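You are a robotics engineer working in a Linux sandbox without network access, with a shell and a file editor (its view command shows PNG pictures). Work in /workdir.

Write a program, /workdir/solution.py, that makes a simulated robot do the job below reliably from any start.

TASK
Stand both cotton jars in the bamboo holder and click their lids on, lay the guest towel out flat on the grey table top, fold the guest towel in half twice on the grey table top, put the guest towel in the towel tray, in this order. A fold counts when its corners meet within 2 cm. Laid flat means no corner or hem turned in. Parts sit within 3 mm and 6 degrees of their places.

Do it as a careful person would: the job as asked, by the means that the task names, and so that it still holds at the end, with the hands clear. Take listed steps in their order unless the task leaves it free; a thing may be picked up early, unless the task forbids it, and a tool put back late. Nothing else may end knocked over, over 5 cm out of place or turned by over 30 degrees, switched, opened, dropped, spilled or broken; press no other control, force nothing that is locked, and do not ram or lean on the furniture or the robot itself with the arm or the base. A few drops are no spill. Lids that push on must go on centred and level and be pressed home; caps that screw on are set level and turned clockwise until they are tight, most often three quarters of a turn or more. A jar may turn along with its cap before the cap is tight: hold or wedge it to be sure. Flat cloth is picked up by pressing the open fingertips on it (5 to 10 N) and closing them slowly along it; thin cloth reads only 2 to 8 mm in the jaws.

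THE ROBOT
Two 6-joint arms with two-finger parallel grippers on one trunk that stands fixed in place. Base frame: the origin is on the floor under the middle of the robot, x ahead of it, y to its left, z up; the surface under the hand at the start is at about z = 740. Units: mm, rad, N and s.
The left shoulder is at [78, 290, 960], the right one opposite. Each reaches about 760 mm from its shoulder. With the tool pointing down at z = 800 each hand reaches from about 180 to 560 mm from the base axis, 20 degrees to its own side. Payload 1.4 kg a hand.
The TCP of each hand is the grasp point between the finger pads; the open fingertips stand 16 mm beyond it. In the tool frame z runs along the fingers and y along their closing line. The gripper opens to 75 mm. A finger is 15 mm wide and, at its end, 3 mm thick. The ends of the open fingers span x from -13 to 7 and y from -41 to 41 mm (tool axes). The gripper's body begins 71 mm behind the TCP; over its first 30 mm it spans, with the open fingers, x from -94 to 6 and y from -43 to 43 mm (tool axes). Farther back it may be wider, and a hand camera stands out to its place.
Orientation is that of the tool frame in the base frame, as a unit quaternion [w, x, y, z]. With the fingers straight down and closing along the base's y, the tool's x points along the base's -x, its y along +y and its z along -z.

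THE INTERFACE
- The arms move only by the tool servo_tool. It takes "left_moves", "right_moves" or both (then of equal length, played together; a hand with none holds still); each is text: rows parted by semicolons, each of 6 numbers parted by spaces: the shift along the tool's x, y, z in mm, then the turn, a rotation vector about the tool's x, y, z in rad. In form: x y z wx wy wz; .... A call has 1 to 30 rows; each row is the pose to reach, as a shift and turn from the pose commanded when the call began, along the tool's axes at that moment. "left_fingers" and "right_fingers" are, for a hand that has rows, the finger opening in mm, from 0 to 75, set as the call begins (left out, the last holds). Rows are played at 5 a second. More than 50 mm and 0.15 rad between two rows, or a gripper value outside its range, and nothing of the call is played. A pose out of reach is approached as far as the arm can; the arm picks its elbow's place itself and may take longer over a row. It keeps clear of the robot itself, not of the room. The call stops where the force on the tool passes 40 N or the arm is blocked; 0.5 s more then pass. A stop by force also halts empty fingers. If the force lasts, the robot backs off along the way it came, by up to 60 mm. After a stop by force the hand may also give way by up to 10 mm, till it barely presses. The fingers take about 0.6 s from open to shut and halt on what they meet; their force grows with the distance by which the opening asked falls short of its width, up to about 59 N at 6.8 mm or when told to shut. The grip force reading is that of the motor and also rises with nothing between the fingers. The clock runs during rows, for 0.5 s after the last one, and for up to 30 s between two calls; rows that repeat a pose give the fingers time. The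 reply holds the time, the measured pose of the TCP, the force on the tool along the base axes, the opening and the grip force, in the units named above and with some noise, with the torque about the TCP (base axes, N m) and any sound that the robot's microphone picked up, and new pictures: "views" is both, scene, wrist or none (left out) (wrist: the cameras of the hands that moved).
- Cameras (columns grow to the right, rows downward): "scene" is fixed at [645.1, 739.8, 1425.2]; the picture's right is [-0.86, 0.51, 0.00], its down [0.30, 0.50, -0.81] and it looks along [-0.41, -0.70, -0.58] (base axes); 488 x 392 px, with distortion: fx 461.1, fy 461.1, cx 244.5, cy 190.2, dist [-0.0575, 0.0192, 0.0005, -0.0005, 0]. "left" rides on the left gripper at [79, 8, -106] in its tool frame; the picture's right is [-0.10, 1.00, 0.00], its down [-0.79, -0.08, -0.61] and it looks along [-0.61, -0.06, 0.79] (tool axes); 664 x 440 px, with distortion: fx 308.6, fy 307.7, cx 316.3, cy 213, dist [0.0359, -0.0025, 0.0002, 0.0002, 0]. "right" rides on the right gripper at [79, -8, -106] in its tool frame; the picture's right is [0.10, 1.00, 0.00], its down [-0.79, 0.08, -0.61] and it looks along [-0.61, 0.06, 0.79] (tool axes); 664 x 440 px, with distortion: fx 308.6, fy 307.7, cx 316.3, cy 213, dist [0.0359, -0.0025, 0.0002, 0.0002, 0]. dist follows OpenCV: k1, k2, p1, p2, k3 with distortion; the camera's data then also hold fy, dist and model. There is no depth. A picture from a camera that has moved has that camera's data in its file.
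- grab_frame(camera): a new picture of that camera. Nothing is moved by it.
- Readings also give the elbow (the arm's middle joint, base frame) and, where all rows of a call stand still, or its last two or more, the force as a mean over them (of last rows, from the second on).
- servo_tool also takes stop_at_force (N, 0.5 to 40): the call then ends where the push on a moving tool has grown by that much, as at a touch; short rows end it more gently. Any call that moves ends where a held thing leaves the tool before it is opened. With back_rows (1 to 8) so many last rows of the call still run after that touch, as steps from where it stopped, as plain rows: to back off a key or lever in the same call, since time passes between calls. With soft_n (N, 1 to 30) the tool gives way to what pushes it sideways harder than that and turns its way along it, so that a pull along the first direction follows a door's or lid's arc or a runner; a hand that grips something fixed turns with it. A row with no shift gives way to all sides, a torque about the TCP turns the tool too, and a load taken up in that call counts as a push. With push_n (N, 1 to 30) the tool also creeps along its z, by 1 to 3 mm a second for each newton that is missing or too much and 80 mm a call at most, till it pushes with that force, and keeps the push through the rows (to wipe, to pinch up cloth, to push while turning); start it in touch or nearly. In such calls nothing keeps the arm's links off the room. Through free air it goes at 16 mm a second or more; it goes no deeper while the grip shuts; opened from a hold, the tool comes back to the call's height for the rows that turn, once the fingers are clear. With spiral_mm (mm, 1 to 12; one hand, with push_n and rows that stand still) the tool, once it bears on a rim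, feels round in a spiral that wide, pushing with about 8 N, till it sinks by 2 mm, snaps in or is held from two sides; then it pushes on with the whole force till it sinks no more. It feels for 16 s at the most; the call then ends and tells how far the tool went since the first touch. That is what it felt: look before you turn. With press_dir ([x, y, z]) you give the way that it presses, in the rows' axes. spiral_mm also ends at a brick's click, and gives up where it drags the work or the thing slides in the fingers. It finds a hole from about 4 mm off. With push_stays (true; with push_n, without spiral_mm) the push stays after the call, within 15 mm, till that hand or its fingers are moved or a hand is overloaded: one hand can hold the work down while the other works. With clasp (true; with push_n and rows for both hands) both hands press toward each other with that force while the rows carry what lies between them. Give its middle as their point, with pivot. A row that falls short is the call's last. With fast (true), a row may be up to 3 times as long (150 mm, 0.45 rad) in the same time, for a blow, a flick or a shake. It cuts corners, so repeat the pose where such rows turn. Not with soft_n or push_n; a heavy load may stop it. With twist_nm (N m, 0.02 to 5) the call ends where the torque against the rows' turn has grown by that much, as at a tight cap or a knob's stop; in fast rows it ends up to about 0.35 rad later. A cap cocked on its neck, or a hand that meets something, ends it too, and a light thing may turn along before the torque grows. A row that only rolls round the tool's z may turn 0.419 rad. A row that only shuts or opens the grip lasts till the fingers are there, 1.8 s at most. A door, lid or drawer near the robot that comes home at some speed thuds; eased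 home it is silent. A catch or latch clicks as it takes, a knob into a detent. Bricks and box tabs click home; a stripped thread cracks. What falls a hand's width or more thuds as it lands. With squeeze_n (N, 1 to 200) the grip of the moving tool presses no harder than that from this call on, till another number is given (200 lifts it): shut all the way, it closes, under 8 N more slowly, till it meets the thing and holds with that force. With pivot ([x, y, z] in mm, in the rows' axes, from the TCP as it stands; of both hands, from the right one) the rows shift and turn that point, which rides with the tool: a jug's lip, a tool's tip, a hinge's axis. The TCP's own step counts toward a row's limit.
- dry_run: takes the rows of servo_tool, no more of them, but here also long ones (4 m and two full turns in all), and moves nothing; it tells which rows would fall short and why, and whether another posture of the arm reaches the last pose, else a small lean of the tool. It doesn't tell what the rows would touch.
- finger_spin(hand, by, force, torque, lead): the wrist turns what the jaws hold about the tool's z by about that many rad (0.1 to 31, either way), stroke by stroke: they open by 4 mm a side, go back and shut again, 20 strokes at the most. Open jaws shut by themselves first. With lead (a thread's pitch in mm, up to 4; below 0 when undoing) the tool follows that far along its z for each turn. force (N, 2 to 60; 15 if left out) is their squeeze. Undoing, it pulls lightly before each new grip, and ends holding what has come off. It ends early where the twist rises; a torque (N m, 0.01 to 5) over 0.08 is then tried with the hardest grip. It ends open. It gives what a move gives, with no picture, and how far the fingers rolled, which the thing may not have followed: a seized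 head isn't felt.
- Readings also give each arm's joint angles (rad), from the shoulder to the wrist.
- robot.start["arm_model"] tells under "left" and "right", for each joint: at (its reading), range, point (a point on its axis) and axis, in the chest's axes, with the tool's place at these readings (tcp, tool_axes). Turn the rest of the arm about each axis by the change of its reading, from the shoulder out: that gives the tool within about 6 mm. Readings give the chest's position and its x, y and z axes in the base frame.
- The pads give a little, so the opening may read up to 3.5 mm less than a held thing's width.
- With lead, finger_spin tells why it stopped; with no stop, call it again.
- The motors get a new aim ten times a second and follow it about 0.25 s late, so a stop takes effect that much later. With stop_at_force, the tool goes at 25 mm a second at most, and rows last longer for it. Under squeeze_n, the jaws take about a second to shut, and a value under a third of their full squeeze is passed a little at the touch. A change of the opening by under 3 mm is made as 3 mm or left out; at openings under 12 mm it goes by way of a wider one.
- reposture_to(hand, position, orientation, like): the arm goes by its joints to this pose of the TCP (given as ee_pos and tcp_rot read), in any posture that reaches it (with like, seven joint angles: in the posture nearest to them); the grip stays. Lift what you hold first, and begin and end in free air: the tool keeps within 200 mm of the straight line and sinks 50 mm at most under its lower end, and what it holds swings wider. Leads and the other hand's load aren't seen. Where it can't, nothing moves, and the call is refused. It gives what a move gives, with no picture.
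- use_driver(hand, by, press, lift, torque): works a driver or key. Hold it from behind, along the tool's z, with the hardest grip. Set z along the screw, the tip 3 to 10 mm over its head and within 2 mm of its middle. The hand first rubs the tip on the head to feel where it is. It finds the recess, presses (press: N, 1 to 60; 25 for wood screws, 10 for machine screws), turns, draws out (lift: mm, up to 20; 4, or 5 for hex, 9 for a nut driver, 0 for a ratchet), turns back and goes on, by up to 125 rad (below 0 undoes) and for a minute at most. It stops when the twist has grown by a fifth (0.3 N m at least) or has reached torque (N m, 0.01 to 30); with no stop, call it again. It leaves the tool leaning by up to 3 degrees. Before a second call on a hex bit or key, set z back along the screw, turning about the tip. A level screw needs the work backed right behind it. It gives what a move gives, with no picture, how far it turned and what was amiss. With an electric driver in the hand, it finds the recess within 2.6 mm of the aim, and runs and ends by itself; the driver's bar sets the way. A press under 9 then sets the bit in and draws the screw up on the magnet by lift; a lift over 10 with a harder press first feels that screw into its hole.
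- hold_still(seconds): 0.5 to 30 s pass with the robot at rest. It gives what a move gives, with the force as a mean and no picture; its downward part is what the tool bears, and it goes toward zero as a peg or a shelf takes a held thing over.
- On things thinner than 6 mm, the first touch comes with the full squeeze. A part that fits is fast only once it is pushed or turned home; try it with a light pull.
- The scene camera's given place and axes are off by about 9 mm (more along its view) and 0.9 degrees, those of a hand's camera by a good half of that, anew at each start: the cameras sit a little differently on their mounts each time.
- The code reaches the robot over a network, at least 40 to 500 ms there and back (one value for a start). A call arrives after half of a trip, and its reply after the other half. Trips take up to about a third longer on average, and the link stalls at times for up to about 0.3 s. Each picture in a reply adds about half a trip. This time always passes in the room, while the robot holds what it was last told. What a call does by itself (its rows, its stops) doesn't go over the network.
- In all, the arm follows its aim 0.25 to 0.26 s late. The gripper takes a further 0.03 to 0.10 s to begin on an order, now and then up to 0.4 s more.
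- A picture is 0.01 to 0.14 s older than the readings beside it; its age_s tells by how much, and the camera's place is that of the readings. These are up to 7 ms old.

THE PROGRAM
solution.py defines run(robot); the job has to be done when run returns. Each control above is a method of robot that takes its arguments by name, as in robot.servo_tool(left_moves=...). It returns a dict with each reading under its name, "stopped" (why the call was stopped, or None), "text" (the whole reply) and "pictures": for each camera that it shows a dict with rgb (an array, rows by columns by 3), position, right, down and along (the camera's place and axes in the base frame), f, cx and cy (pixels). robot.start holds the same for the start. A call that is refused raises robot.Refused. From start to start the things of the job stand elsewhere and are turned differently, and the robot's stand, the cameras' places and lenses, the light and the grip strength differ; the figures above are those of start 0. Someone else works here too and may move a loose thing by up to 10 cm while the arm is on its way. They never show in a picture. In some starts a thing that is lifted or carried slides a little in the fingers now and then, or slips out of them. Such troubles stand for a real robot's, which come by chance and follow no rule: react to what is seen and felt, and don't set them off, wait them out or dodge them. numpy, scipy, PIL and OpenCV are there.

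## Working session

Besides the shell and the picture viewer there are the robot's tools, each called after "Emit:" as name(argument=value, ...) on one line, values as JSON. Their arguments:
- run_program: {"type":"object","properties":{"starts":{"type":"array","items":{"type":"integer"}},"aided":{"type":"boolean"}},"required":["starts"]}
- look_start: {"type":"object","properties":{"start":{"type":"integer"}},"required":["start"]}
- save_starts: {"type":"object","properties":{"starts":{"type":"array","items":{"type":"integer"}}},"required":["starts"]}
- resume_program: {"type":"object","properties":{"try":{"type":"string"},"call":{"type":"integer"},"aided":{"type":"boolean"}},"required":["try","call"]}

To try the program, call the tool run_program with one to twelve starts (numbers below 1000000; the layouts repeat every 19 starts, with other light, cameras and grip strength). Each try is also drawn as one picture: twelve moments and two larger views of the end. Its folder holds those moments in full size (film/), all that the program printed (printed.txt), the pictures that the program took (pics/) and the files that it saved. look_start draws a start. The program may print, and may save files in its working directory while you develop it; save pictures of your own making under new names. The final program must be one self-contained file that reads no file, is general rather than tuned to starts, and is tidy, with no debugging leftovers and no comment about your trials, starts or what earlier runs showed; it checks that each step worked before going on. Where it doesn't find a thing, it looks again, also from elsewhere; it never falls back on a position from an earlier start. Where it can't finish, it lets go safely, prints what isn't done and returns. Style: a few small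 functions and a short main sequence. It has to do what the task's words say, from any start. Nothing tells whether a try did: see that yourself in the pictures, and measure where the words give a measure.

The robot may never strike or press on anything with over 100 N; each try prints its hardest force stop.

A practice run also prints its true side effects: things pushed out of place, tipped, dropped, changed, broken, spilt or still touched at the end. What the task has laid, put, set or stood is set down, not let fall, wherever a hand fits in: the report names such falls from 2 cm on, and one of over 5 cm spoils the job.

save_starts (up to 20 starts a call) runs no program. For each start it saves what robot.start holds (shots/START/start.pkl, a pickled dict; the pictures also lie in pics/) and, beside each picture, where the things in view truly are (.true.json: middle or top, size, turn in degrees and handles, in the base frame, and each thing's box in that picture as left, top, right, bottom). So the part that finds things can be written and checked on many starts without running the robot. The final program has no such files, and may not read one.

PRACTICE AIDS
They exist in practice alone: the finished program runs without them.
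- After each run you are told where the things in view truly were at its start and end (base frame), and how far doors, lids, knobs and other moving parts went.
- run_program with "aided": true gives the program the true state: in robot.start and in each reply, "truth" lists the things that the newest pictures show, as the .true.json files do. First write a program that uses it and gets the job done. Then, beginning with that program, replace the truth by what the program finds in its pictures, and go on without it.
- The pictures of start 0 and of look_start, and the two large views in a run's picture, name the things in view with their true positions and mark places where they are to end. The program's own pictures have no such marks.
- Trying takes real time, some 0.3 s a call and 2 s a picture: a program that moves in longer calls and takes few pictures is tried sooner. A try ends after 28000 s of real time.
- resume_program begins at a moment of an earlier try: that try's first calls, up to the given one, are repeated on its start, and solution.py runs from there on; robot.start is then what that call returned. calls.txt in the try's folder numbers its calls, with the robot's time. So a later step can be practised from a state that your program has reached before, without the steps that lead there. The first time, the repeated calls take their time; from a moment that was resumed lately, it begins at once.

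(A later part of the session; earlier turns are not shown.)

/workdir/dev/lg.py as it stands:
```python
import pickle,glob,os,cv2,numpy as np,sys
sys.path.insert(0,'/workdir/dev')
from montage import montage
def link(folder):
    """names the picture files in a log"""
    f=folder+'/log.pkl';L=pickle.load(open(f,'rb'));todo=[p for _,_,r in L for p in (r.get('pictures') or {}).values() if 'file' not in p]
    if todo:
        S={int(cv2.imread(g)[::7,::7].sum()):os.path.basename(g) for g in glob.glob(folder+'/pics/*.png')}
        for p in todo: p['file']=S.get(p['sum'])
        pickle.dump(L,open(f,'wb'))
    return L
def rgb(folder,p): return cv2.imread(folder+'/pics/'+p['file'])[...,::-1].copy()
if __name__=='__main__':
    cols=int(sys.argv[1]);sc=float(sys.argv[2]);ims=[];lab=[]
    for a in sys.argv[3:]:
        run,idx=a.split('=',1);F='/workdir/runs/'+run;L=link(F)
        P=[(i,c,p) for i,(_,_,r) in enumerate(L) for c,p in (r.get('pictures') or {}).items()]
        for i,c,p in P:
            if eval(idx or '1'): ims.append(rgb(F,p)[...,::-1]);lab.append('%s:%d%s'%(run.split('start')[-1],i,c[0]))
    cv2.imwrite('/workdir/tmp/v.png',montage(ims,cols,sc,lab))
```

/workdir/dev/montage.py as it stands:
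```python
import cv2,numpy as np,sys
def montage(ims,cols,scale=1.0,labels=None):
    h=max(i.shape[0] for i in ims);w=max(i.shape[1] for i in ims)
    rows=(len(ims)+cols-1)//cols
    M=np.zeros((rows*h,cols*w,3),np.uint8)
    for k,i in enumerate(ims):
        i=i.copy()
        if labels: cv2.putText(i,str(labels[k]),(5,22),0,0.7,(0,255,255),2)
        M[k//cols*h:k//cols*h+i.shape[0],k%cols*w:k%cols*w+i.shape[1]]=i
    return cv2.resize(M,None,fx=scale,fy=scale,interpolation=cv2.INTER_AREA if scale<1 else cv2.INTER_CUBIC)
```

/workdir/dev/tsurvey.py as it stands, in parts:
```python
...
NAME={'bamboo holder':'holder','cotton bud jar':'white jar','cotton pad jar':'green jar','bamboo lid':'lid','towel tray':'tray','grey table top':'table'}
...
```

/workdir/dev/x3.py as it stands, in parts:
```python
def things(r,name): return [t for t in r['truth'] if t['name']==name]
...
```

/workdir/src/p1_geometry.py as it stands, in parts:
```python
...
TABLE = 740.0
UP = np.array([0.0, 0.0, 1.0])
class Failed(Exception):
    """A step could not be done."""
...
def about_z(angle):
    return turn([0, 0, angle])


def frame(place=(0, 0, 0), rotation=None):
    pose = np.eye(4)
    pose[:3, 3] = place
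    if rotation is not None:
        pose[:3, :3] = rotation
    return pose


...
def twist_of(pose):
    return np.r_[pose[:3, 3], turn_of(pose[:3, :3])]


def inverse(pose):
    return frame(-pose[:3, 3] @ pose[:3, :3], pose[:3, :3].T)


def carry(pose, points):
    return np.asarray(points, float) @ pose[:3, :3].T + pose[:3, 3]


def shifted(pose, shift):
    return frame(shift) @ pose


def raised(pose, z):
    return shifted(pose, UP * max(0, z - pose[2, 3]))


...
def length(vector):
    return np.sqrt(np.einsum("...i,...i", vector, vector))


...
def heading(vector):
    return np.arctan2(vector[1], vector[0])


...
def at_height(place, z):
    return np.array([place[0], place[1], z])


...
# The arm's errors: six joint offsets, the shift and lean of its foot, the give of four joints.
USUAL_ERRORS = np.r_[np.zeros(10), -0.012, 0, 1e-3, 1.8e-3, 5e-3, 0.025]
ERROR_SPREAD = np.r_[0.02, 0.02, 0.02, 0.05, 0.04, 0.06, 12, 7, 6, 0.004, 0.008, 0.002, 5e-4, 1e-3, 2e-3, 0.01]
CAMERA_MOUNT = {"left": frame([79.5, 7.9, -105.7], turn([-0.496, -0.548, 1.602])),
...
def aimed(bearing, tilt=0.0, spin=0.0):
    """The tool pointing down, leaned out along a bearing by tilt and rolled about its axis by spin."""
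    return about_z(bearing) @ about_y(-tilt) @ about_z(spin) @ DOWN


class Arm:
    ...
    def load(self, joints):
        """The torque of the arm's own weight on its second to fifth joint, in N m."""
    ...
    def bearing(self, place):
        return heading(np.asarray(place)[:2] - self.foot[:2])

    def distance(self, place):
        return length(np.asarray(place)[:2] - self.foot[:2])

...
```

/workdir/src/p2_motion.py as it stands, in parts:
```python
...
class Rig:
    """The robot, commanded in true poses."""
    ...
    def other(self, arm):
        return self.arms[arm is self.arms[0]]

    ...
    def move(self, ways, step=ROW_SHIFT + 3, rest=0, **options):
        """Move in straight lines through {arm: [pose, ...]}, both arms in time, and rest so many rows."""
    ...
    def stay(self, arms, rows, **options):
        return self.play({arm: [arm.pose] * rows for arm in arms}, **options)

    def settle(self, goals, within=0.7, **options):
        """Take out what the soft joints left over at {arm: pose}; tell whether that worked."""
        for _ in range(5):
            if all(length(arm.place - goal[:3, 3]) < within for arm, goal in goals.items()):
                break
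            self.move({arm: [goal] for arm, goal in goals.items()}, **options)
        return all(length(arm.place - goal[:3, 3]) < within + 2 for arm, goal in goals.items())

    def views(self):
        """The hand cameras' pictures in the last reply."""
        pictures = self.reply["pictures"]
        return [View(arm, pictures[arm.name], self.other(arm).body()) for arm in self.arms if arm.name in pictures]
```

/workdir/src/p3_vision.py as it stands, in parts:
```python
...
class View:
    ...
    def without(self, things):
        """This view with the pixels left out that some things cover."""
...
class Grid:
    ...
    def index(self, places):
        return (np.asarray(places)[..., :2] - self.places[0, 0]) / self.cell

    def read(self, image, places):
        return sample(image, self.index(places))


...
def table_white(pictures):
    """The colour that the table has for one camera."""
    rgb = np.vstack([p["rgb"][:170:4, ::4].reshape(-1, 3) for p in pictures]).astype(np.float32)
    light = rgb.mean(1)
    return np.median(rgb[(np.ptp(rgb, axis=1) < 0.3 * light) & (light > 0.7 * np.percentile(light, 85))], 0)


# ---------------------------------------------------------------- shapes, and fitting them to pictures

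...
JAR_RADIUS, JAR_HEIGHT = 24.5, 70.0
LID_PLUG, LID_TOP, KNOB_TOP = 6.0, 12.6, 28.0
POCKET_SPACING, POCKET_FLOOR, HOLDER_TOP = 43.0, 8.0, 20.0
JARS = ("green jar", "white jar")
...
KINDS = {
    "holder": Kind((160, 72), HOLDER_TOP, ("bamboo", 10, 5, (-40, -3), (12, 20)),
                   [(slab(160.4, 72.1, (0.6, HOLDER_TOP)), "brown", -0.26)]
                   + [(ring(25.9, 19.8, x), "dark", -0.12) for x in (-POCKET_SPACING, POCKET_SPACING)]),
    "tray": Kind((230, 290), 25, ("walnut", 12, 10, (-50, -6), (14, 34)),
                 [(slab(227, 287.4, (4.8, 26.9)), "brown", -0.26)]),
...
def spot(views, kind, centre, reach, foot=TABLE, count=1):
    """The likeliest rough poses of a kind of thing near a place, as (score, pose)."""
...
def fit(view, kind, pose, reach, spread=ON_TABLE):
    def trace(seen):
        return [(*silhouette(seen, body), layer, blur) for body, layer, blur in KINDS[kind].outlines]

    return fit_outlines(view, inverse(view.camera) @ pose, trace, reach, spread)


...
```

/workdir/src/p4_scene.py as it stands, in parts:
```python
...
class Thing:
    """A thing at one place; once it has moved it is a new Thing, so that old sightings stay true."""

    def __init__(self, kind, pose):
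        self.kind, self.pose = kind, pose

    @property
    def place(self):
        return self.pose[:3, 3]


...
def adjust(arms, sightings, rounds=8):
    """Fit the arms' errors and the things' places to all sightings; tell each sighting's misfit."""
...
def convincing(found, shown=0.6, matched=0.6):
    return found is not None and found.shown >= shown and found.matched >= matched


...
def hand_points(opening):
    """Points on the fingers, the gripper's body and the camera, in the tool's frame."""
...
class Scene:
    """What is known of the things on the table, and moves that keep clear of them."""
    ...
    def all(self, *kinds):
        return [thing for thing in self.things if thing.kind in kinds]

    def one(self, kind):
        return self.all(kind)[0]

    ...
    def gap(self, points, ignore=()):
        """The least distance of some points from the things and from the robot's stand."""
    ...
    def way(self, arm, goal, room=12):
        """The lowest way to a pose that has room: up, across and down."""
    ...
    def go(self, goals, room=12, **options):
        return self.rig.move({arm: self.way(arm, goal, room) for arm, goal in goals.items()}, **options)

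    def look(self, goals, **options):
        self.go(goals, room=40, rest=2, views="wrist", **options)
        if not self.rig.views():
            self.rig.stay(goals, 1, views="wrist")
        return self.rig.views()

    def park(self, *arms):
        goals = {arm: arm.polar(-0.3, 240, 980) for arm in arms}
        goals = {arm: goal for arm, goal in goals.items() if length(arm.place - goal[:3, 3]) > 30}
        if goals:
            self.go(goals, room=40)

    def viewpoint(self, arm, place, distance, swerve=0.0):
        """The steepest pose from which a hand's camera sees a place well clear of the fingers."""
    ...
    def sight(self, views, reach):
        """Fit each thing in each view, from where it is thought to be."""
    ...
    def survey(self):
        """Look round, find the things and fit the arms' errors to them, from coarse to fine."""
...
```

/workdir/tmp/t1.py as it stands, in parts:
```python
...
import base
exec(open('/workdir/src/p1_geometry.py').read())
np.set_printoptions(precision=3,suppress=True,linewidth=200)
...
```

View /workdir/tmp/v.png

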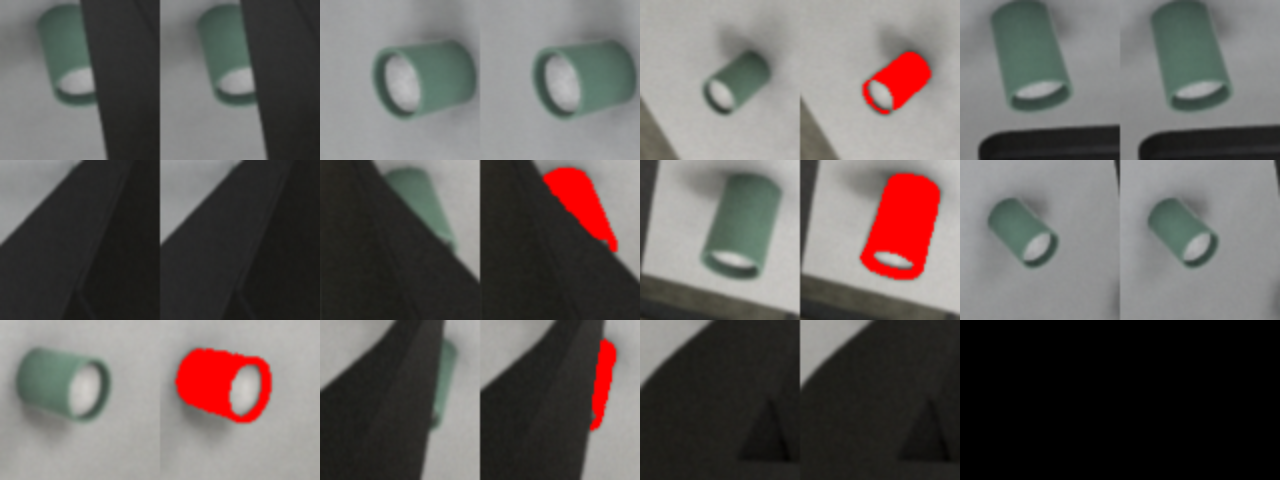

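```bash
cd /workdir && python3 - <<'EOF'
s=open('/workdir/src/p3_vision.py').read()
a=s.index('    light = rgb.mean(1)\n');b=s.index('# ---------------------------------------------------------------- shapes')
s=s[:a]+'''    light = rgb.mean(1, keepdims=True) + 1
    bright = light[:, 0] > np.percentile(light, 85)
    tint = np.median((rgb / light)[bright], 0)
    alike = (abs(rgb / light - tint).max(1) < 0.025) & (light[:, 0] > 0.7 * light[bright].min())
    return tint * np.median(light[alike])


'''+s[b:]
open('/workdir/src/p3_vision.py','w').write(s)
s=open('/workdir/src/p1_geometry.py').read()
s=s.replace("5e-3, 0.025]","5.5e-3, 0.03]").replace("2e-3, 0.01]","2e-3, 0.016]").replace("0.02, 0.05, 0.04, 0.06","0.02, 0.06, 0.04, 0.06")
open('/workdir/src/p1_geometry.py','w').write(s)
s=open('/workdir/src/p4_scene.py').read()
s=s.replace('''    """A thing at one place; once it has moved it is a new Thing, so that old sightings stay true."""
''','''    """A thing of some kind; its pose has the origin in the middle of its foot."""
''')
s+='''
    def moved(self, thing, pose):
        """Note a thing's new pose; the sightings made so far keep its old one."""
        before = copy.copy(thing)
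        self.sightings = [s._replace(thing=before) if s.thing is thing else s for s in self.sightings]
        thing.pose = pose

    def measure(self, view, thing, reach=8):
        """A thing's pose as one view shows it, if it is about where it was."""
        bare = view.without(self.all(*JARS)) if thing.kind == "holder" else view
        found = fit(bare, thing.kind, thing.pose, reach)
        if not convincing(found, 0.3, 0.55):
            return None
        pose = view.camera @ found.seen
        yaw = heading(pose[:, 0]) * (len(KINDS[thing.kind].size) - 1)
        return frame(at_height(pose[:2, 3], thing.place[2]), about_z(yaw))

    def refind(self, view, thing):
        """Measure a thing anew, also if someone has moved it; tell how far off it was (None: not found)."""
        before = thing.place
        pose = self.measure(view, thing)
        if pose is None:
            others = [other.place for other in self.all(thing.kind) if other is not thing]
            for score, guess in spot([view], thing.kind, before, 140, before[2], count=2):
                if pose is None and score > 0.3 and all(length(guess[:2, 3] - p[:2]) > 25 for p in others):
                    pose = self.measure(view, Thing(thing.kind, guess))
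        if pose is None:
            return None
        if length(twist_of(inverse(thing.pose) @ pose) * [1, 1, 1, 0, 0, 80]) > 5:
            self.moved(thing, pose)
        self.sightings += self.sight([view], 5)
        adjust(self.rig.arms, self.sightings, 2)
        pose = self.measure(view, thing)
        thing.pose = thing.pose if pose is None else pose
        return length(thing.place - before)

    def search(self, thing):
        """Look for a thing from above, from one side after the other."""
        place = thing.place + UP * KINDS[thing.kind].height / 2
        arms = sorted(self.rig.arms, key=lambda arm: arm.distance(place))
        for arm, swerve in itertools.product(arms, (0, 0.7, -0.7)):
            pose = self.viewpoint(arm, place, 360, swerve)
            if pose is not None:
                self.park(self.rig.other(arm))
                if self.refind(self.look({arm: pose})[0], thing) is not None:
                    return
        raise Failed("the %s is not to be found" % thing.kind)
'''
open('/workdir/src/p4_scene.py','w').write(s)
EOF
cat > src/p5_jars.py <<'EOF'


# ---------------------------------------------------------------- jars and lids

SQUEEZE = 40
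# For picking up and for letting go: the jaws' opening; and the width that they then hold.
Jaws = namedtuple("Jaws", "taking leaving width")
JAWS = {"lid": Jaws(46, 34, 16), "green jar": Jaws(75, 66, 49), "white jar": Jaws(75, 66, 49)}
Plan = namedtuple("Plan", "cost arm tilt take_yaw put_yaw")
IN_HAND = np.array([1.5, 1.5, 3.0, 0.05, 0.05, 0.3])


class Lost(Failed):
    """A thing is not where it was thought to be."""


def hand_on(kind, place, yaw, tilt):
    """The tool's pose when it holds a jar by its wall, or a lid by its knob, that stands at a place."""
    rotation = aimed(yaw, tilt)
    if kind == "lid":
        height, pad = LID_TOP + 1.5 + 7 * np.cos(tilt) + 6 * abs(np.sin(tilt)), [0, 0, 9]
    else:
        height, pad = 48, [-3, 0, 3]
    return frame(place + UP * height - rotation @ pad, rotation)


def backed(pose, distance):
    return pose @ frame([0, 0, -distance])


def best_yaw(scene, arm, thing, place, tilt, opening):
    """The cost and heading of the best way to hold a thing at a place with some tilt."""
    best = (np.inf, 0.0)
    for swerve in sorted(np.radians(np.arange(-90, 91, 15)), key=abs):
        yaw = arm.bearing(place) + swerve
        pose = hand_on(thing.kind, place, yaw, tilt)
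        slack = min(arm.slack(p) for p in (pose, backed(pose, 85), shifted(pose, 40 * UP)))
        if slack < 0.03 or abs(swerve) > best[0]:
            continue
        hand = hand_points(opening)
        points = np.vstack([carry(backed(pose, back), hand) for back in (0, 40, 85)])
        touching = [t for t in scene.things if t is thing or length(t.place[:2] - place[:2]) < 10]
        room = min(scene.gap(points, touching), points[:, 2].min() - TABLE)
        if room > 3:
            best = min(best, (abs(swerve) + 0.15 * max(0, 14 - room) + 6 * max(0, 0.25 - slack), yaw))
    return best


def plan_carry(scene, thing, source, target):
    """The easiest way to carry a thing from one place to another in one grip, or None."""
    jaws, best = JAWS[thing.kind], Plan(np.inf, None, 0, 0, 0)
    for arm, tilt in itertools.product(scene.rig.arms, np.radians([0, 10, -10, 20, -20, 30, 38, 45, 50, 55, 60])):
        if 2 * abs(tilt) < best.cost and max(arm.distance(source), arm.distance(target)) < 740:
            put_cost, put_yaw = best_yaw(scene, arm, thing, target, tilt, jaws.leaving)
            if put_cost < best.cost:
                take_cost, take_yaw = best_yaw(scene, arm, thing, source, tilt, jaws.taking)
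                plan = Plan(2 * abs(tilt) + take_cost + put_cost, arm, tilt, take_yaw, put_yaw)
                best = min(best, plan, key=lambda p: p.cost)
    return best if best.arm else None


def take(scene, thing, plan):
    """Close in on a thing, looking at it twice on the way, and grip it."""
    rig, arm, jaws = scene.rig, plan.arm, JAWS[thing.kind]
    scene.park(rig.other(arm))

    def grip():
        return hand_on(thing.kind, thing.place, plan.take_yaw, plan.tilt)

    view = scene.look({arm: backed(grip(), 95)}, fingers=75)[0]
    for back in (50, 0):
        off = scene.refind(view, thing)
        if off is None or off > 15:
            rig.move({arm: [backed(grip(), 95)] if off is None else [shifted(arm.pose, 40 * UP)]})
            raise Lost(thing)
        if back:
            rig.move({arm: [backed(grip(), back)]}, step=20, rest=2, fingers=max(60, jaws.taking), views="wrist")
            view = rig.views()[0]
    if rig.move({arm: [backed(grip(), 25), backed(grip(), 1)]}, step=10, fingers=jaws.taking) \
            or not rig.settle({arm: grip()}):
        rig.move({arm: [backed(grip(), 95)]})
        raise Lost(thing)
    held = inverse(arm.pose) @ thing.pose
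    rig.stay([arm], 6, fingers=0, squeeze_n=SQUEEZE)
    if not -5 < arm.opening - jaws.width < 3:
        let_go(scene, arm, jaws.taking)
        raise Lost(thing)
    held[1, 3] -= (inverse(arm.pose) @ thing.pose)[1, 3] * 0 + carry(held, [0, 0, 25])[1]
    arm.held = Thing(thing.kind, held)
    scene.moved(thing, thing.pose)
    scene.things.remove(thing)


def let_go(scene, arm, opening):
    scene.rig.stay([arm], 4, fingers=opening)
    arm.held = None
    scene.rig.move({arm: [backed(arm.pose, 45), shifted(backed(arm.pose, 85), 10 * UP)]}, step=20)


def holding(arm):
    return -5 < arm.opening - JAWS[arm.held.kind].width < 3


def upright_at(arm, place, yaw):
    """The tool's pose that stands what it holds upright at a place."""
    tool = inverse(arm.held.pose)
    return frame(place, about_z(yaw - heading(tool[:, 1]) + np.pi / 2)) @ tool


def bring(scene, arm, support, target, yaw):
    """Carry the held thing to just over its place, measuring the support and the grip on the way."""
    rig = scene.rig
    for _ in range(3):
        goal = upright_at(arm, target(), yaw)
        hovers = [shifted(backed(goal, back), up * UP) for back, up in ((85, 0), (60, 25), (35, 45), (0, 55))]
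        hover = next((pose for pose in hovers if scene.room(arm, pose) > 10), hovers[-1])
        scene.go({arm: hover}, rest=2, views="wrist")
        if not holding(arm) or not rig.views():
            return False
        view = rig.views()[0]
        found = fit(view, arm.held.kind, arm.pose @ arm.held.pose, 10, IN_HAND)
        DBG("held", arm.held.kind, found and (twist_of(inverse(arm.held.pose) @ arm.mount @ found.seen) * [1, 1, 1, 57, 57, 57], round(found.shown, 2), round(found.matched, 2)))
        off = scene.refind(view.without([Thing(arm.held.kind, arm.pose @ arm.held.pose)]), support)
        DBG("support", support.kind, off, support.place)
        if off is None:
            scene.search(support)
        elif off < 10:
            over = upright_at(arm, target() + 19 * UP, yaw)
            rig.move({arm: [at_level(over, arm.place[2], 0.6), over]}, step=15)
            return rig.settle({arm: over}) and holding(arm)
    return False


def at_level(pose, z, share):
    return raised(pose, pose[2, 3] + share * (z - pose[2, 3]))


def over_place(arm, place):
    """How far the held thing's foot is above a place."""
    return (arm.pose @ arm.held.pose)[2, 3] - place[2]


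def down_in_tool(arm):
    return (-UP @ arm.pose[:3, :3]).round(4).tolist()


def pockets(scene):
    return carry(scene.one("holder").pose, [[x, 0, POCKET_FLOOR] for x in (-POCKET_SPACING, POCKET_SPACING)])


def nearest(places, place):
    return min(places, key=lambda p: length(p[:2] - place[:2]))


def set_down(scene, thing, arm, opening):
    pose = arm.pose @ arm.held.pose
    thing.pose = frame(pose[:3, 3])
    let_go(scene, arm, opening)
    scene.things.append(thing)


def stand_jar(scene, jar, pocket, plan):
    rig, arm = scene.rig, plan.arm
    take(scene, jar, plan)

    def target():
        return nearest(pockets(scene), pocket)

    if not bring(scene, arm, scene.one("holder"), target, plan.put_yaw):
        raise Failed("the jar did not get to its pocket")
    for _ in range(2):
        s = rig.move({arm: [upright_at(arm, target() - 3 * UP, plan.put_yaw)]}, step=4, stop_at_force=9)
        DBG("down", s, over_place(arm, target()), arm.force)
        if over_place(arm, target()) < 3:
            break
    set_down(scene, jar, arm, JAWS[jar.kind].leaving)
    jar.pose = frame(target())


def click_lid(scene, lid, jar, plan):
    rig, arm = scene.rig, plan.arm
    take(scene, lid, plan)

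    def target():
        return jar.place + UP * (JAR_HEIGHT - LID_PLUG)

    if not bring(scene, arm, jar, target, plan.put_yaw):
        raise Failed("the lid did not get to its jar")
    s = rig.move({arm: [upright_at(arm, target(), plan.put_yaw)]}, step=3, stop_at_force=7)
    DBG("down", s, over_place(arm, target()), arm.force, rig.reply.get("sound"))
    for push in (12, 22, 30):
        rig.stay([arm], 6, push_n=push, press_dir=down_in_tool(arm))
        DBG("push", push, over_place(arm, target()), arm.force, [l for l in rig.reply["text"].split("\n") if not l.startswith(("left_", "right_", "chest", "clock"))], set(rig.reply) - set(rig.robot.start))
    set_down(scene, lid, arm, JAWS["lid"].leaving)
    lid.pose = frame(target())


def far_first(scene, places):
    return sorted(places, key=lambda p: -min(arm.distance(p) for arm in scene.rig.arms))


def jars_and_lids(scene):
    loose = scene.all(*JARS)
    for pocket in far_first(scene, pockets(scene)):
        plan, jar = min(((plan_carry(scene, j, j.place, pocket), j) for j in loose), key=lambda x: x[0].cost if x[0] else 99)
        DBG(jar.kind, plan.arm.name, np.degrees(plan[2:]))
        stand_jar(scene, jar, pocket, plan)
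        loose.remove(jar)
    loose = scene.all("lid")
    for place in far_first(scene, pockets(scene)):
        jar = min(scene.all(*JARS), key=lambda j: length(j.place - place))
        plan, lid = min(((plan_carry(scene, l, l.place, jar.place + 64 * UP), l) for l in loose), key=lambda x: x[0].cost if x[0] else 99)
        DBG("lid", plan.arm.name, np.degrees(plan[2:]))
        click_lid(scene, lid, jar, plan)
        loose.remove(lid)
EOF
cat > dev/e2.py <<'EOF'

def run(robot):
    rig = Rig(robot)
    scene = Scene(rig)
    scene.survey()
    DBG([(t.kind, t.place[:2].round().tolist()) for t in scene.things])
    jars_and_lids(scene)
    scene.park(*rig.arms)
EOF
cat >> dev/logwrap.py <<'EOF'
def DBG(*a):
    with open('dbg.txt', 'a') as f: print('[%d]' % (len(LOG.log) - 1), *['%.1f' % x if isinstance(x, float) else x for x in a], file=f)
EOF
cat > tmp/t7.py <<'EOF'
import sys,json;sys.path.insert(0,'/workdir/dev')
from tsurvey import *
exec(open('/workdir/src/p5_jars.py').read())
def layout(s):
    T={}
    for f in glob.glob(f'/workdir/shots/{s}/pics/*.true.json')+glob.glob(f'/workdir/shots/{s+19}/pics/*.true.json'):
        for t in json.load(open(f))['things']:
            c=t.get('centre',t.get('top'))
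            if t['name'] in NAME: T[NAME[t['name']],round(c[0]/30),round(c[1]/30)]=Thing(NAME[t['name']],frame([c[0],c[1],740],about_z(np.radians(t['yaw'])*(len(KINDS[NAME[t['name']]].size)-1))))
    class R: start=pickle.load(open(f'/workdir/shots/{s}/start.pkl','rb'))
    sc=Scene(Rig(R));sc.things=list(T.values())
    if not sc.all('tray'): sc.things.append(Thing('tray',sc.one('table').pose@frame([375,-150,0])))
    return sc
if __name__=='__main__':
  for s in range(19):
    sc=layout(s);out=[];t0=time.time()
    for kinds,dz in ((JARS,0),(('lid',),64)):
        loose=sc.all(*kinds)
        for p in far_first(sc,pockets(sc)):
            plan,j=min(((plan_carry(sc,j,j.place,p+dz*UP),j) for j in loose),key=lambda x:x[0].cost if x[0] else 99)
            out.append('%s%3.0f c%.1f'%(plan.arm.name[0],np.degrees(plan.tilt),plan.cost) if plan else 'NONE     ');loose.remove(j);j.pose=frame(p+dz*UP)
    print(s,' | '.join(out),'%.1fs'%(time.time()-t0))
EOF
python3 tmp/t7.py
```

```text
0 l 10 c0.3 | l 10 c1.0 | l 10 c0.6 | l 10 c1.7 0.7s
1 r 45 c1.6 | r 30 c1.0 | r 45 c1.6 | r 55 c3.0 0.5s
2 l 10 c0.3 | l  0 c0.4 | l 20 c0.7 | l 10 c0.3 0.3s
3 r 45 c1.6 | r 55 c2.4 | r 20 c0.8 | r 10 c0.3 1.0s
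4 l 10 c0.3 | l 10 c0.3 | l 20 c1.0 | l 10 c0.6 0.3s
5 l 20 c1.0 | l 20 c1.5 | l 30 c2.1 | NONE      0.6s
6 l  0 c0.0 | l 10 c0.3 | l  0 c0.2 | l  0 c0.0 0.1s
7 l 30 c1.0 | l 20 c0.7 | l 30 c1.6 | l 20 c0.7 0.4s
8 r 20 c0.7 | r 45 c1.6 | l 45 c1.6 | l 45 c1.9 0.9s
9 l 10 c0.3 | l 30 c1.0 | l 10 c0.3 | l 10 c0.3 0.3s
10 l  0 c0.1 | l  0 c0.2 | l 10 c0.3 | l 10 c1.1 0.3s
11 l 30 c1.0 | l 20 c1.2 | l 30 c1.3 | l 20 c1.5 0.5s
12 l  0 c0.0 | l 30 c1.0 | l 10 c0.3 | l 20 c0.7 0.4s
13 l 10 c0.3 | l 10 c0.3 | l 10 c0.6 | l 10 c1.4 0.4s
14 l  0 c0.0 | l 45 c1.6 | l  0 c0.5 | l  0 c0.0 0.4s
15 r 55 c1.9 | l 45 c1.6 | r 55 c3.5 | l 45 c2.4 1.1s
16 NONE      | r 60 c2.1 | NONE      | l 50 c1.7 0.4s
17 l 10 c0.3 | l 10 c0.3 | l 20 c0.7 | l 10 c0.9 0.3s
18 l 10 c0.3 | l 10 c0.7 | l 20 c0.7 | l 10 c2.5 0.5s
```

```bash
cd /workdir && cat > dev/build.sh <<'EOF'
#!/bin/bash
# usage: build.sh main.py [resume folder] [calls]
cd /workdir; cat src/p[1-6]_*.py $1 dev/logwrap.py > solution.py
if [ -n "$2" ]; then python3 -c "import sys;sys.path.insert(0,'dev');import lg;lg.link('/workdir/runs/$2')"; echo "RESUME = ('/workdir/runs/$2', $3)" >> solution.py; fi
python3 -c "import solution"
EOF
chmod +x dev/build.sh; dev/build.sh dev/e2.py
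```

```text
(no output)
```

Emit:
run_program(starts=[0,1,11,13], aided=true)

```text
start 0: the program ran to its end; ended at 107 s after 29 calls; force stops 0; side effects: none; picture: runs/010_start0/film.png
truly, at the start (base frame, mm): bamboo holder middle [527.0, 192.0, 750.0], turned -112.0 degrees; cotton bud jar middle [230.0, 400.0, 775.0], turned 92.0 degrees; cotton pad jar middle [349.0, 171.0, 775.0], turned 56.0 degrees; bamboo lid middle [243.0, 314.0, 754.0], turned -116.0 degrees; bamboo lid middle [349.0, 297.0, 754.0], turned -87.0 degrees; guest towel middle [405.0, -76.0, 758.0], its own corners [[349.0, -105.0, 743.0], [450.0, -182.0, 743.0], [497.0, 75.0, 743.0], [314.0, -78.0, 775.0]], 33% lying open; grey table top top [538.0, -100.0, 740.0], turned -90.0 degrees; tray top [388.0, -475.0, 746.0], turned -90.0 degrees; towel tray middle [388.0, -475.0, 752.0], turned -90.0 degrees
truly, at the end (base frame, mm): bamboo holder middle [528.0, 192.0, 750.0], turned -112.0 degrees; cotton bud jar middle [230.0, 400.0, 775.0], turned 92.0 degrees; cotton pad jar middle [545.0, 231.0, 783.0], turned 71.0 degrees; bamboo lid middle [243.0, 314.0, 754.0], turned -116.0 degrees; bamboo lid middle [349.0, 297.0, 754.0], turned -87.0 degrees; guest towel middle [405.0, -76.0, 758.0], its own corners [[349.0, -105.0, 743.0], [450.0, -182.0, 743.0], [497.0, 75.0, 743.0], [314.0, -78.0, 775.0]], 33% lying open; grey table top top [538.0, -100.0, 740.0], turned -90.0 degrees; tray top [388.0, -475.0, 746.0], turned -90.0 degrees; towel tray middle [388.0, -475.0, 752.0], turned -90.0 degrees
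Traceback (most recent call last):
  File "solution.py", line 1145, in run
    try: _run(LOG)
         ~~~~^^^^^
  File "solution.py", line 1105, in run
    jars_and_lids(scene)
    ~~~~~~~~~~~~~^^^^^^^
  File "solution.py", line 1090, in jars_and_lids
    stand_jar(scene, jar, pocket, plan)
    ~~~~~~~~~^^^^^^^^^^^^^^^^^^^^^^^^^^
  File "solution.py", line 1047, in stand_jar
    take(scene, jar, plan)
    ~~~~^^^^^^^^^^^^^^^^^^
  File "solution.py", line 958, in take
    raise Lost(thing)
<run_path>.Lost: <<run_path>.Thing object at 0x7f6a91f5b930>

calls 30 clock 107.0 real 132

start 1: the program ran to its end; ended at 105 s after 27 calls; force stops 0; side effects: none; picture: runs/010_start1/film.png
truly, at the start (base frame, mm): bamboo holder middle [661.0, -259.0, 750.0], turned -36.0 degrees; cotton bud jar middle [356.0, -96.0, 775.0], turned 7.0 degrees; cotton pad jar middle [633.0, 7.0, 775.0], turned 111.0 degrees; bamboo lid middle [517.0, 49.0, 754.0], turned 102.0 degrees; bamboo lid middle [570.0, 180.0, 754.0], turned 22.0 degrees; guest towel middle [300.0, -327.0, 757.0], its own corners [[257.0, -285.0, 743.0], [216.0, -403.0, 743.0], [480.0, -371.0, 743.0], [268.0, -199.0, 752.0]], 37% lying open; grey table top top [380.0, -380.0, 740.0], turned -135.0 degrees; towel tray middle [9.0, -540.0, 752.0], turned -135.0 degrees
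truly, at the end (base frame, mm): bamboo holder middle [660.0, -259.0, 750.0], turned -36.0 degrees; cotton bud jar middle [343.0, -4.0, 775.0], turned 4.0 degrees; cotton pad jar middle [694.0, -284.0, 783.0], turned 84.0 degrees; bamboo lid middle [517.0, 49.0, 754.0], turned 102.0 degrees; bamboo lid middle [570.0, 180.0, 754.0], turned 22.0 degrees; guest towel middle [300.0, -327.0, 757.0], its own corners [[257.0, -285.0, 743.0], [216.0, -403.0, 743.0], [480.0, -371.0, 743.0], [268.0, -199.0, 752.0]], 37% lying open
Traceback (most recent call last):
  File "solution.py", line 1145, in run
    try: _run(LOG)
         ~~~~^^^^^
  File "solution.py", line 1105, in run
    jars_and_lids(scene)
    ~~~~~~~~~~~~~^^^^^^^
  File "solution.py", line 1090, in jars_and_lids
    stand_jar(scene, jar, pocket, plan)
    ~~~~~~~~~^^^^^^^^^^^^^^^^^^^^^^^^^^
  File "solution.py", line 1047, in stand_jar
    take(scene, jar, plan)
    ~~~~^^^^^^^^^^^^^^^^^^
  File "solution.py", line 958, in take
    raise Lost(thing)
<run_path>.Lost: <<run_path>.Thing object at 0x7fbf0fb5fbd0>

calls 28 clock 104.7 real 135

start 11: the program ran to its end; ended at 100 s after 27 calls; force stops 0; side effects: cj pad is still touched; picture: runs/010_start11/film.png
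truly, at the start (base frame, mm): bamboo holder middle [607.0, 335.0, 750.0], turned 56.0 degrees; cotton bud jar middle [273.0, 422.0, 775.0], turned -51.0 degrees; cotton pad jar middle [416.0, 393.0, 775.0], turned -167.0 degrees; bamboo lid middle [342.0, 190.0, 754.0], turned -106.0 degrees; bamboo lid middle [313.0, 319.0, 754.0], turned -6.0 degrees; guest towel middle [460.0, -5.0, 759.0], its own corners [[412.0, -36.0, 743.0], [526.0, -90.0, 743.0], [503.0, 169.0, 743.0], [350.0, -48.0, 770.0]], 31% lying open; grey table top top [538.0, 0.0, 740.0], turned -90.0 degrees; tray top [388.0, -375.0, 746.0], turned -90.0 degrees; towel tray middle [388.0, -375.0, 752.0], turned -90.0 degrees
truly, at the end (base frame, mm): bamboo holder middle [607.0, 335.0, 750.0], turned 56.0 degrees; cotton bud jar middle [273.0, 422.0, 775.0], turned -51.0 degrees; cotton pad jar middle [629.0, 369.0, 798.0], turned -175.0 degrees; bamboo lid middle [342.0, 190.0, 754.0], turned -106.0 degrees; bamboo lid middle [313.0, 319.0, 754.0], turned -6.0 degrees; guest towel middle [460.0, -5.0, 759.0], its own corners [[412.0, -36.0, 743.0], [526.0, -90.0, 743.0], [503.0, 169.0, 743.0], [350.0, -48.0, 770.0]], 31% lying open; grey table top top [538.0, 0.0, 740.0], turned -90.0 degrees; tray top [388.0, -375.0, 746.0], turned -90.0 degrees; pack of toilet rolls middle [788.0, 520.0, 840.0], turned -95.0 degrees; towel tray middle [388.0, -375.0, 752.0], turned -90.0 degrees
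Traceback (most recent call last):
  File "solution.py", line 1145, in run
    try: _run(LOG)
         ~~~~^^^^^
  File "solution.py", line 1105, in run
    jars_and_lids(scene)
    ~~~~~~~~~~~~~^^^^^^^
  File "solution.py", line 1090, in jars_and_lids
    stand_jar(scene, jar, pocket, plan)
    ~~~~~~~~~^^^^^^^^^^^^^^^^^^^^^^^^^^
  File "solution.py", line 1053, in stand_jar
    raise Failed("the jar did not get to its pocket")
<run_path>.Failed: the jar did not get to its pocket

calls 28 clock 99.7 real 130

start 13: the program ran to its end; ended at 113 s after 30 calls; force stops 0; side effects: none; picture: runs/010_start13/film.png
truly, at the start (base frame, mm): bamboo holder middle [537.0, 235.0, 750.0], turned 77.0 degrees; cotton bud jar middle [445.0, 381.0, 775.0], turned -2.0 degrees; cotton pad jar middle [394.0, 156.0, 775.0], turned -144.0 degrees; bamboo lid middle [290.0, 52.0, 754.0], turned 165.0 degrees; bamboo lid middle [236.0, 148.0, 754.0], turned -130.0 degrees; guest towel middle [436.0, -98.0, 758.0], its own corners [[379.0, -95.0, 743.0], [422.0, -212.0, 743.0], [588.0, 24.0, 743.0], [330.0, -61.0, 778.0]], 36% lying open; grey table top top [538.0, -100.0, 740.0], turned -90.0 degrees; tray top [388.0, -475.0, 746.0], turned -90.0 degrees
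truly, at the end (base frame, mm): bamboo holder middle [537.0, 235.0, 750.0], turned 77.0 degrees; cotton bud jar middle [379.0, 375.0, 775.0], turned -1.0 degrees; cotton pad jar middle [546.0, 276.0, 783.0], turned -125.0 degrees; bamboo lid middle [290.0, 52.0, 754.0], turned 165.0 degrees; bamboo lid middle [236.0, 148.0, 754.0], turned -130.0 degrees; guest towel middle [436.0, -98.0, 758.0], its own corners [[379.0, -95.0, 743.0], [422.0, -212.0, 743.0], [588.0, 24.0, 743.0], [330.0, -61.0, 778.0]], 36% lying open; grey table top top [538.0, -100.0, 740.0], turned -90.0 degrees; tray top [388.0, -475.0, 746.0], turned -90.0 degrees; towel tray middle [388.0, -475.0, 752.0], turned -90.0 degrees; pack of toilet rolls middle [788.0, 420.0, 840.0], turned -95.0 degrees
Traceback (most recent call last):
  File "solution.py", line 1145, in run
    try: _run(LOG)
         ~~~~^^^^^
  File "solution.py", line 1105, in run
    jars_and_lids(scene)
    ~~~~~~~~~~~~~^^^^^^^
  File "solution.py", line 1090, in jars_and_lids
    stand_jar(scene, jar, pocket, plan)
    ~~~~~~~~~^^^^^^^^^^^^^^^^^^^^^^^^^^
  File "solution.py", line 1047, in stand_jar
    take(scene, jar, plan)
    ~~~~^^^^^^^^^^^^^^^^^^
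  File "solution.py", line 958, in take
    raise Lost(thing)
<run_path>.Lost: <<run_path>.Thing object at 0x7f12876dfbd0>

calls 31 clock 112.5 real 141
```

```bash
cd /workdir && for s in 0 1 11 13; do echo == $s; cat runs/010_start$s/dbg.txt | cut -c1-250; done; cat > dev/calls.py <<'EOF'
import sys;sys.path.insert(0,'/workdir/dev')
from lg import *
L=link('/workdir/runs/'+sys.argv[1]);a,b=(int(x) for x in sys.argv[2:4])
for i,(n,k,r) in list(enumerate(L))[a:b]:
    hs=[h for h in('left','right') if h+'_moves' in k]
    print(i,r.get('clock'),*['%s%d %s op%.1f F%s'%(h[0],k[h+'_moves'].count(';')+1,r[h+'_ee_pos'],r[h+'_opening'],r[h+'_ft_force']) for h in hs],{x:v for x,v in k.items() if not x.endswith('moves') and x!='press_dir'},(r.get('stopped') or '')[:30],r.get('sound',''))
EOF
python3 dev/calls.py 010_start11 10 40; python3 dev/lg.py 4 0.6 "010_start0=i>11" "010_start1=i>20" "010_start13=i>24"
```

```text
== 0
[11] [('table', [556.0, -94.0]), ('holder', [543.0, 197.0]), ('tray', [407.0, -471.0]), ('lid', [365.0, 301.0]), ('lid', [258.0, 318.0]), ('green jar', [365.0, 176.0]), ('white jar', [244.0, 404.0])]
[11] green jar left [ 10.  -22.2  -7.2]
[21] held green jar (array([ 1.6, -0.4, -9.2, -1.5, -4.2,  6.3]), np.float64(0.63), np.float64(0.81))
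[21] support holder 1.1 [543.2 195.9 740. ]
[24] down stopped in row 6 (left hand): the force on the tool changed by as much as was asked; the commanded pose now lies on the row's line, as far along as the tool got 9.4 [0.8 0.8 1.2]
[25] down stopped in row 2 (left hand): the force on the tool changed by as much as was asked; the commanded pose now lies on the row's line, as far along as the tool got 9.4 [-0.4 -0.3  1.2]
[27] white jar left [ 10.   29.4 -17. ]
== 1
[11] [('table', [368.0, -373.0]), ('holder', [648.0, -253.0]), ('lid', [502.0, 57.0]), ('lid', [555.0, 189.0]), ('green jar', [620.0, 15.0]), ('white jar', [340.0, -92.0]), ('tray', [0.0, -550.0])]
[11] green jar right [45.  29.3  2. ]
[18] held green jar (array([-1.2, -0.5, -0.1,  1.9, -1.5, -2.7]), np.float64(0.58), np.float64(0.69))
[18] support holder 3.1 [ 650.3 -249.7  740. ]
[21] down stopped in row 2 (right hand): the force on the tool changed by as much as was asked; the commanded pose now lies on the row's line, as far along as the tool got 16.8 [ 4.7 -0.5 -0.6]
[22] down stopped in row 2 (right hand): the force on the tool changed by as much as was asked; the commanded pose now lies on the row's line, as far along as the tool got 12.0 [12.1 -0.4 -2.5]
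[24] white jar right [30.  36.7  7.4]
== 11
[10] [('table', [532.0, 7.0]), ('holder', [597.0, 343.0]), ('tray', [385.0, -372.0]), ('lid', [333.0, 194.0]), ('lid', [302.0, 324.0]), ('green jar', [405.0, 400.0]), ('white jar', [260.0, 428.0])]
[10] green jar left [30.  16.2  8. ]
[21] held green jar (array([ 0.6,  0.2, -0.3, -0. ,  1.3, -2.3]), np.float64(0.57), np.float64(0.7))
[21] support holder 0.8 [597.1 343.6 740. ]
== 13
[10] [('table', [540.0, -102.0]), ('holder', [541.0, 234.0]), ('tray', [388.0, -478.0]), ('lid', [292.0, 51.0]), ('lid', [238.0, 147.0]), ('green jar', [398.0, 156.0]), ('white jar', [448.0, 381.0])]
[10] green jar left [ 10.  -23.1  -2.8]
[18] held green jar (array([-0. , -0.1, -1. , -0.6,  1.5,  1. ]), np.float64(0.54), np.float64(0.72))
[18] support holder 1.4 [540.4 233.1 740. ]
[25] down stopped in row 6 (left hand): the force on the tool changed by as much as was asked; the commanded pose now lies on the row's line, as far along as the tool got 0.3 [ 2.7 -0.2  1.6]
[27] white jar left [ 10.   11.8 -12.8]
10 44.8 l10 [125.7, 488.2, 984.5] op75.1 F[0.7, 3.9, 0.7] r10 [203.5, -145.3, 975.5] op75.1 F[2.6, 2.8, 1.6] {'views': 'wrist'}  
11 74.0 r12 [290.8, -367.2, 980.4] op75.1 F[-0.4, 0.5, -1.4] {}  
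12 77.6 l14 [370.0, 386.8, 884.6] op75.1 F[-0.1, -0.8, 1.5] {'left_fingers': 75, 'views': 'wrist'}  
13 80.0 l5 [387.2, 392.0, 843.1] op75.1 F[-1.3, -1.2, 1.3] {'left_fingers': 75, 'views': 'wrist'}  
14 82.4 l6 [411.8, 397.4, 802.2] op75.1 F[-3.7, -0.7, 2.7] {'left_fingers': 75}  
15 83.4 l1 [412.1, 397.9, 800.9] op75.1 F[-3.7, -1.4, 1.3] {}  
16 84.4 l1 [413.5, 397.1, 801.2] op75.1 F[0.3, 0.1, 2.5] {}  
17 85.3 l1 [414.1, 398.0, 800.4] op75.1 F[-0.5, 0.7, -1.5] {}  
18 86.3 l1 [413.7, 398.3, 800.4] op75.1 F[2.7, 0.9, -2.2] {}  
19 87.3 l1 [411.1, 397.7, 800.2] op75.1 F[3.3, 0.3, -2.8] {}  
20 89.3 l6 [410.5, 397.7, 800.9] op48.1 F[0.2, -0.5, 0.5] {'squeeze_n': 40, 'left_fingers': 0}  
21 91.9 l9 [584.9, 370.5, 885.0] op48.1 F[-5.8, -1.0, -0.6] {'views': 'wrist'}  
22 94.8 l7 [626.5, 372.2, 826.5] op48.1 F[2.9, 0.6, 1.0] {}  
23 95.8 l1 [626.6, 373.4, 823.5] op48.1 F[6.1, 1.2, -1.2] {}  
24 96.8 l1 [628.6, 375.0, 827.8] op48.1 F[10.3, 1.6, -2.4] {}  
25 97.7 l1 [628.2, 374.4, 829.2] op48.1 F[-6.5, 0.0, -1.4] {}  
26 98.7 l1 [628.3, 374.1, 829.1] op48.1 F[-0.4, -0.2, 0.5] {}  
27 99.7 l1 [625.4, 374.6, 824.9] op48.1 F[6.4, 0.9, -0.8] {}  
```

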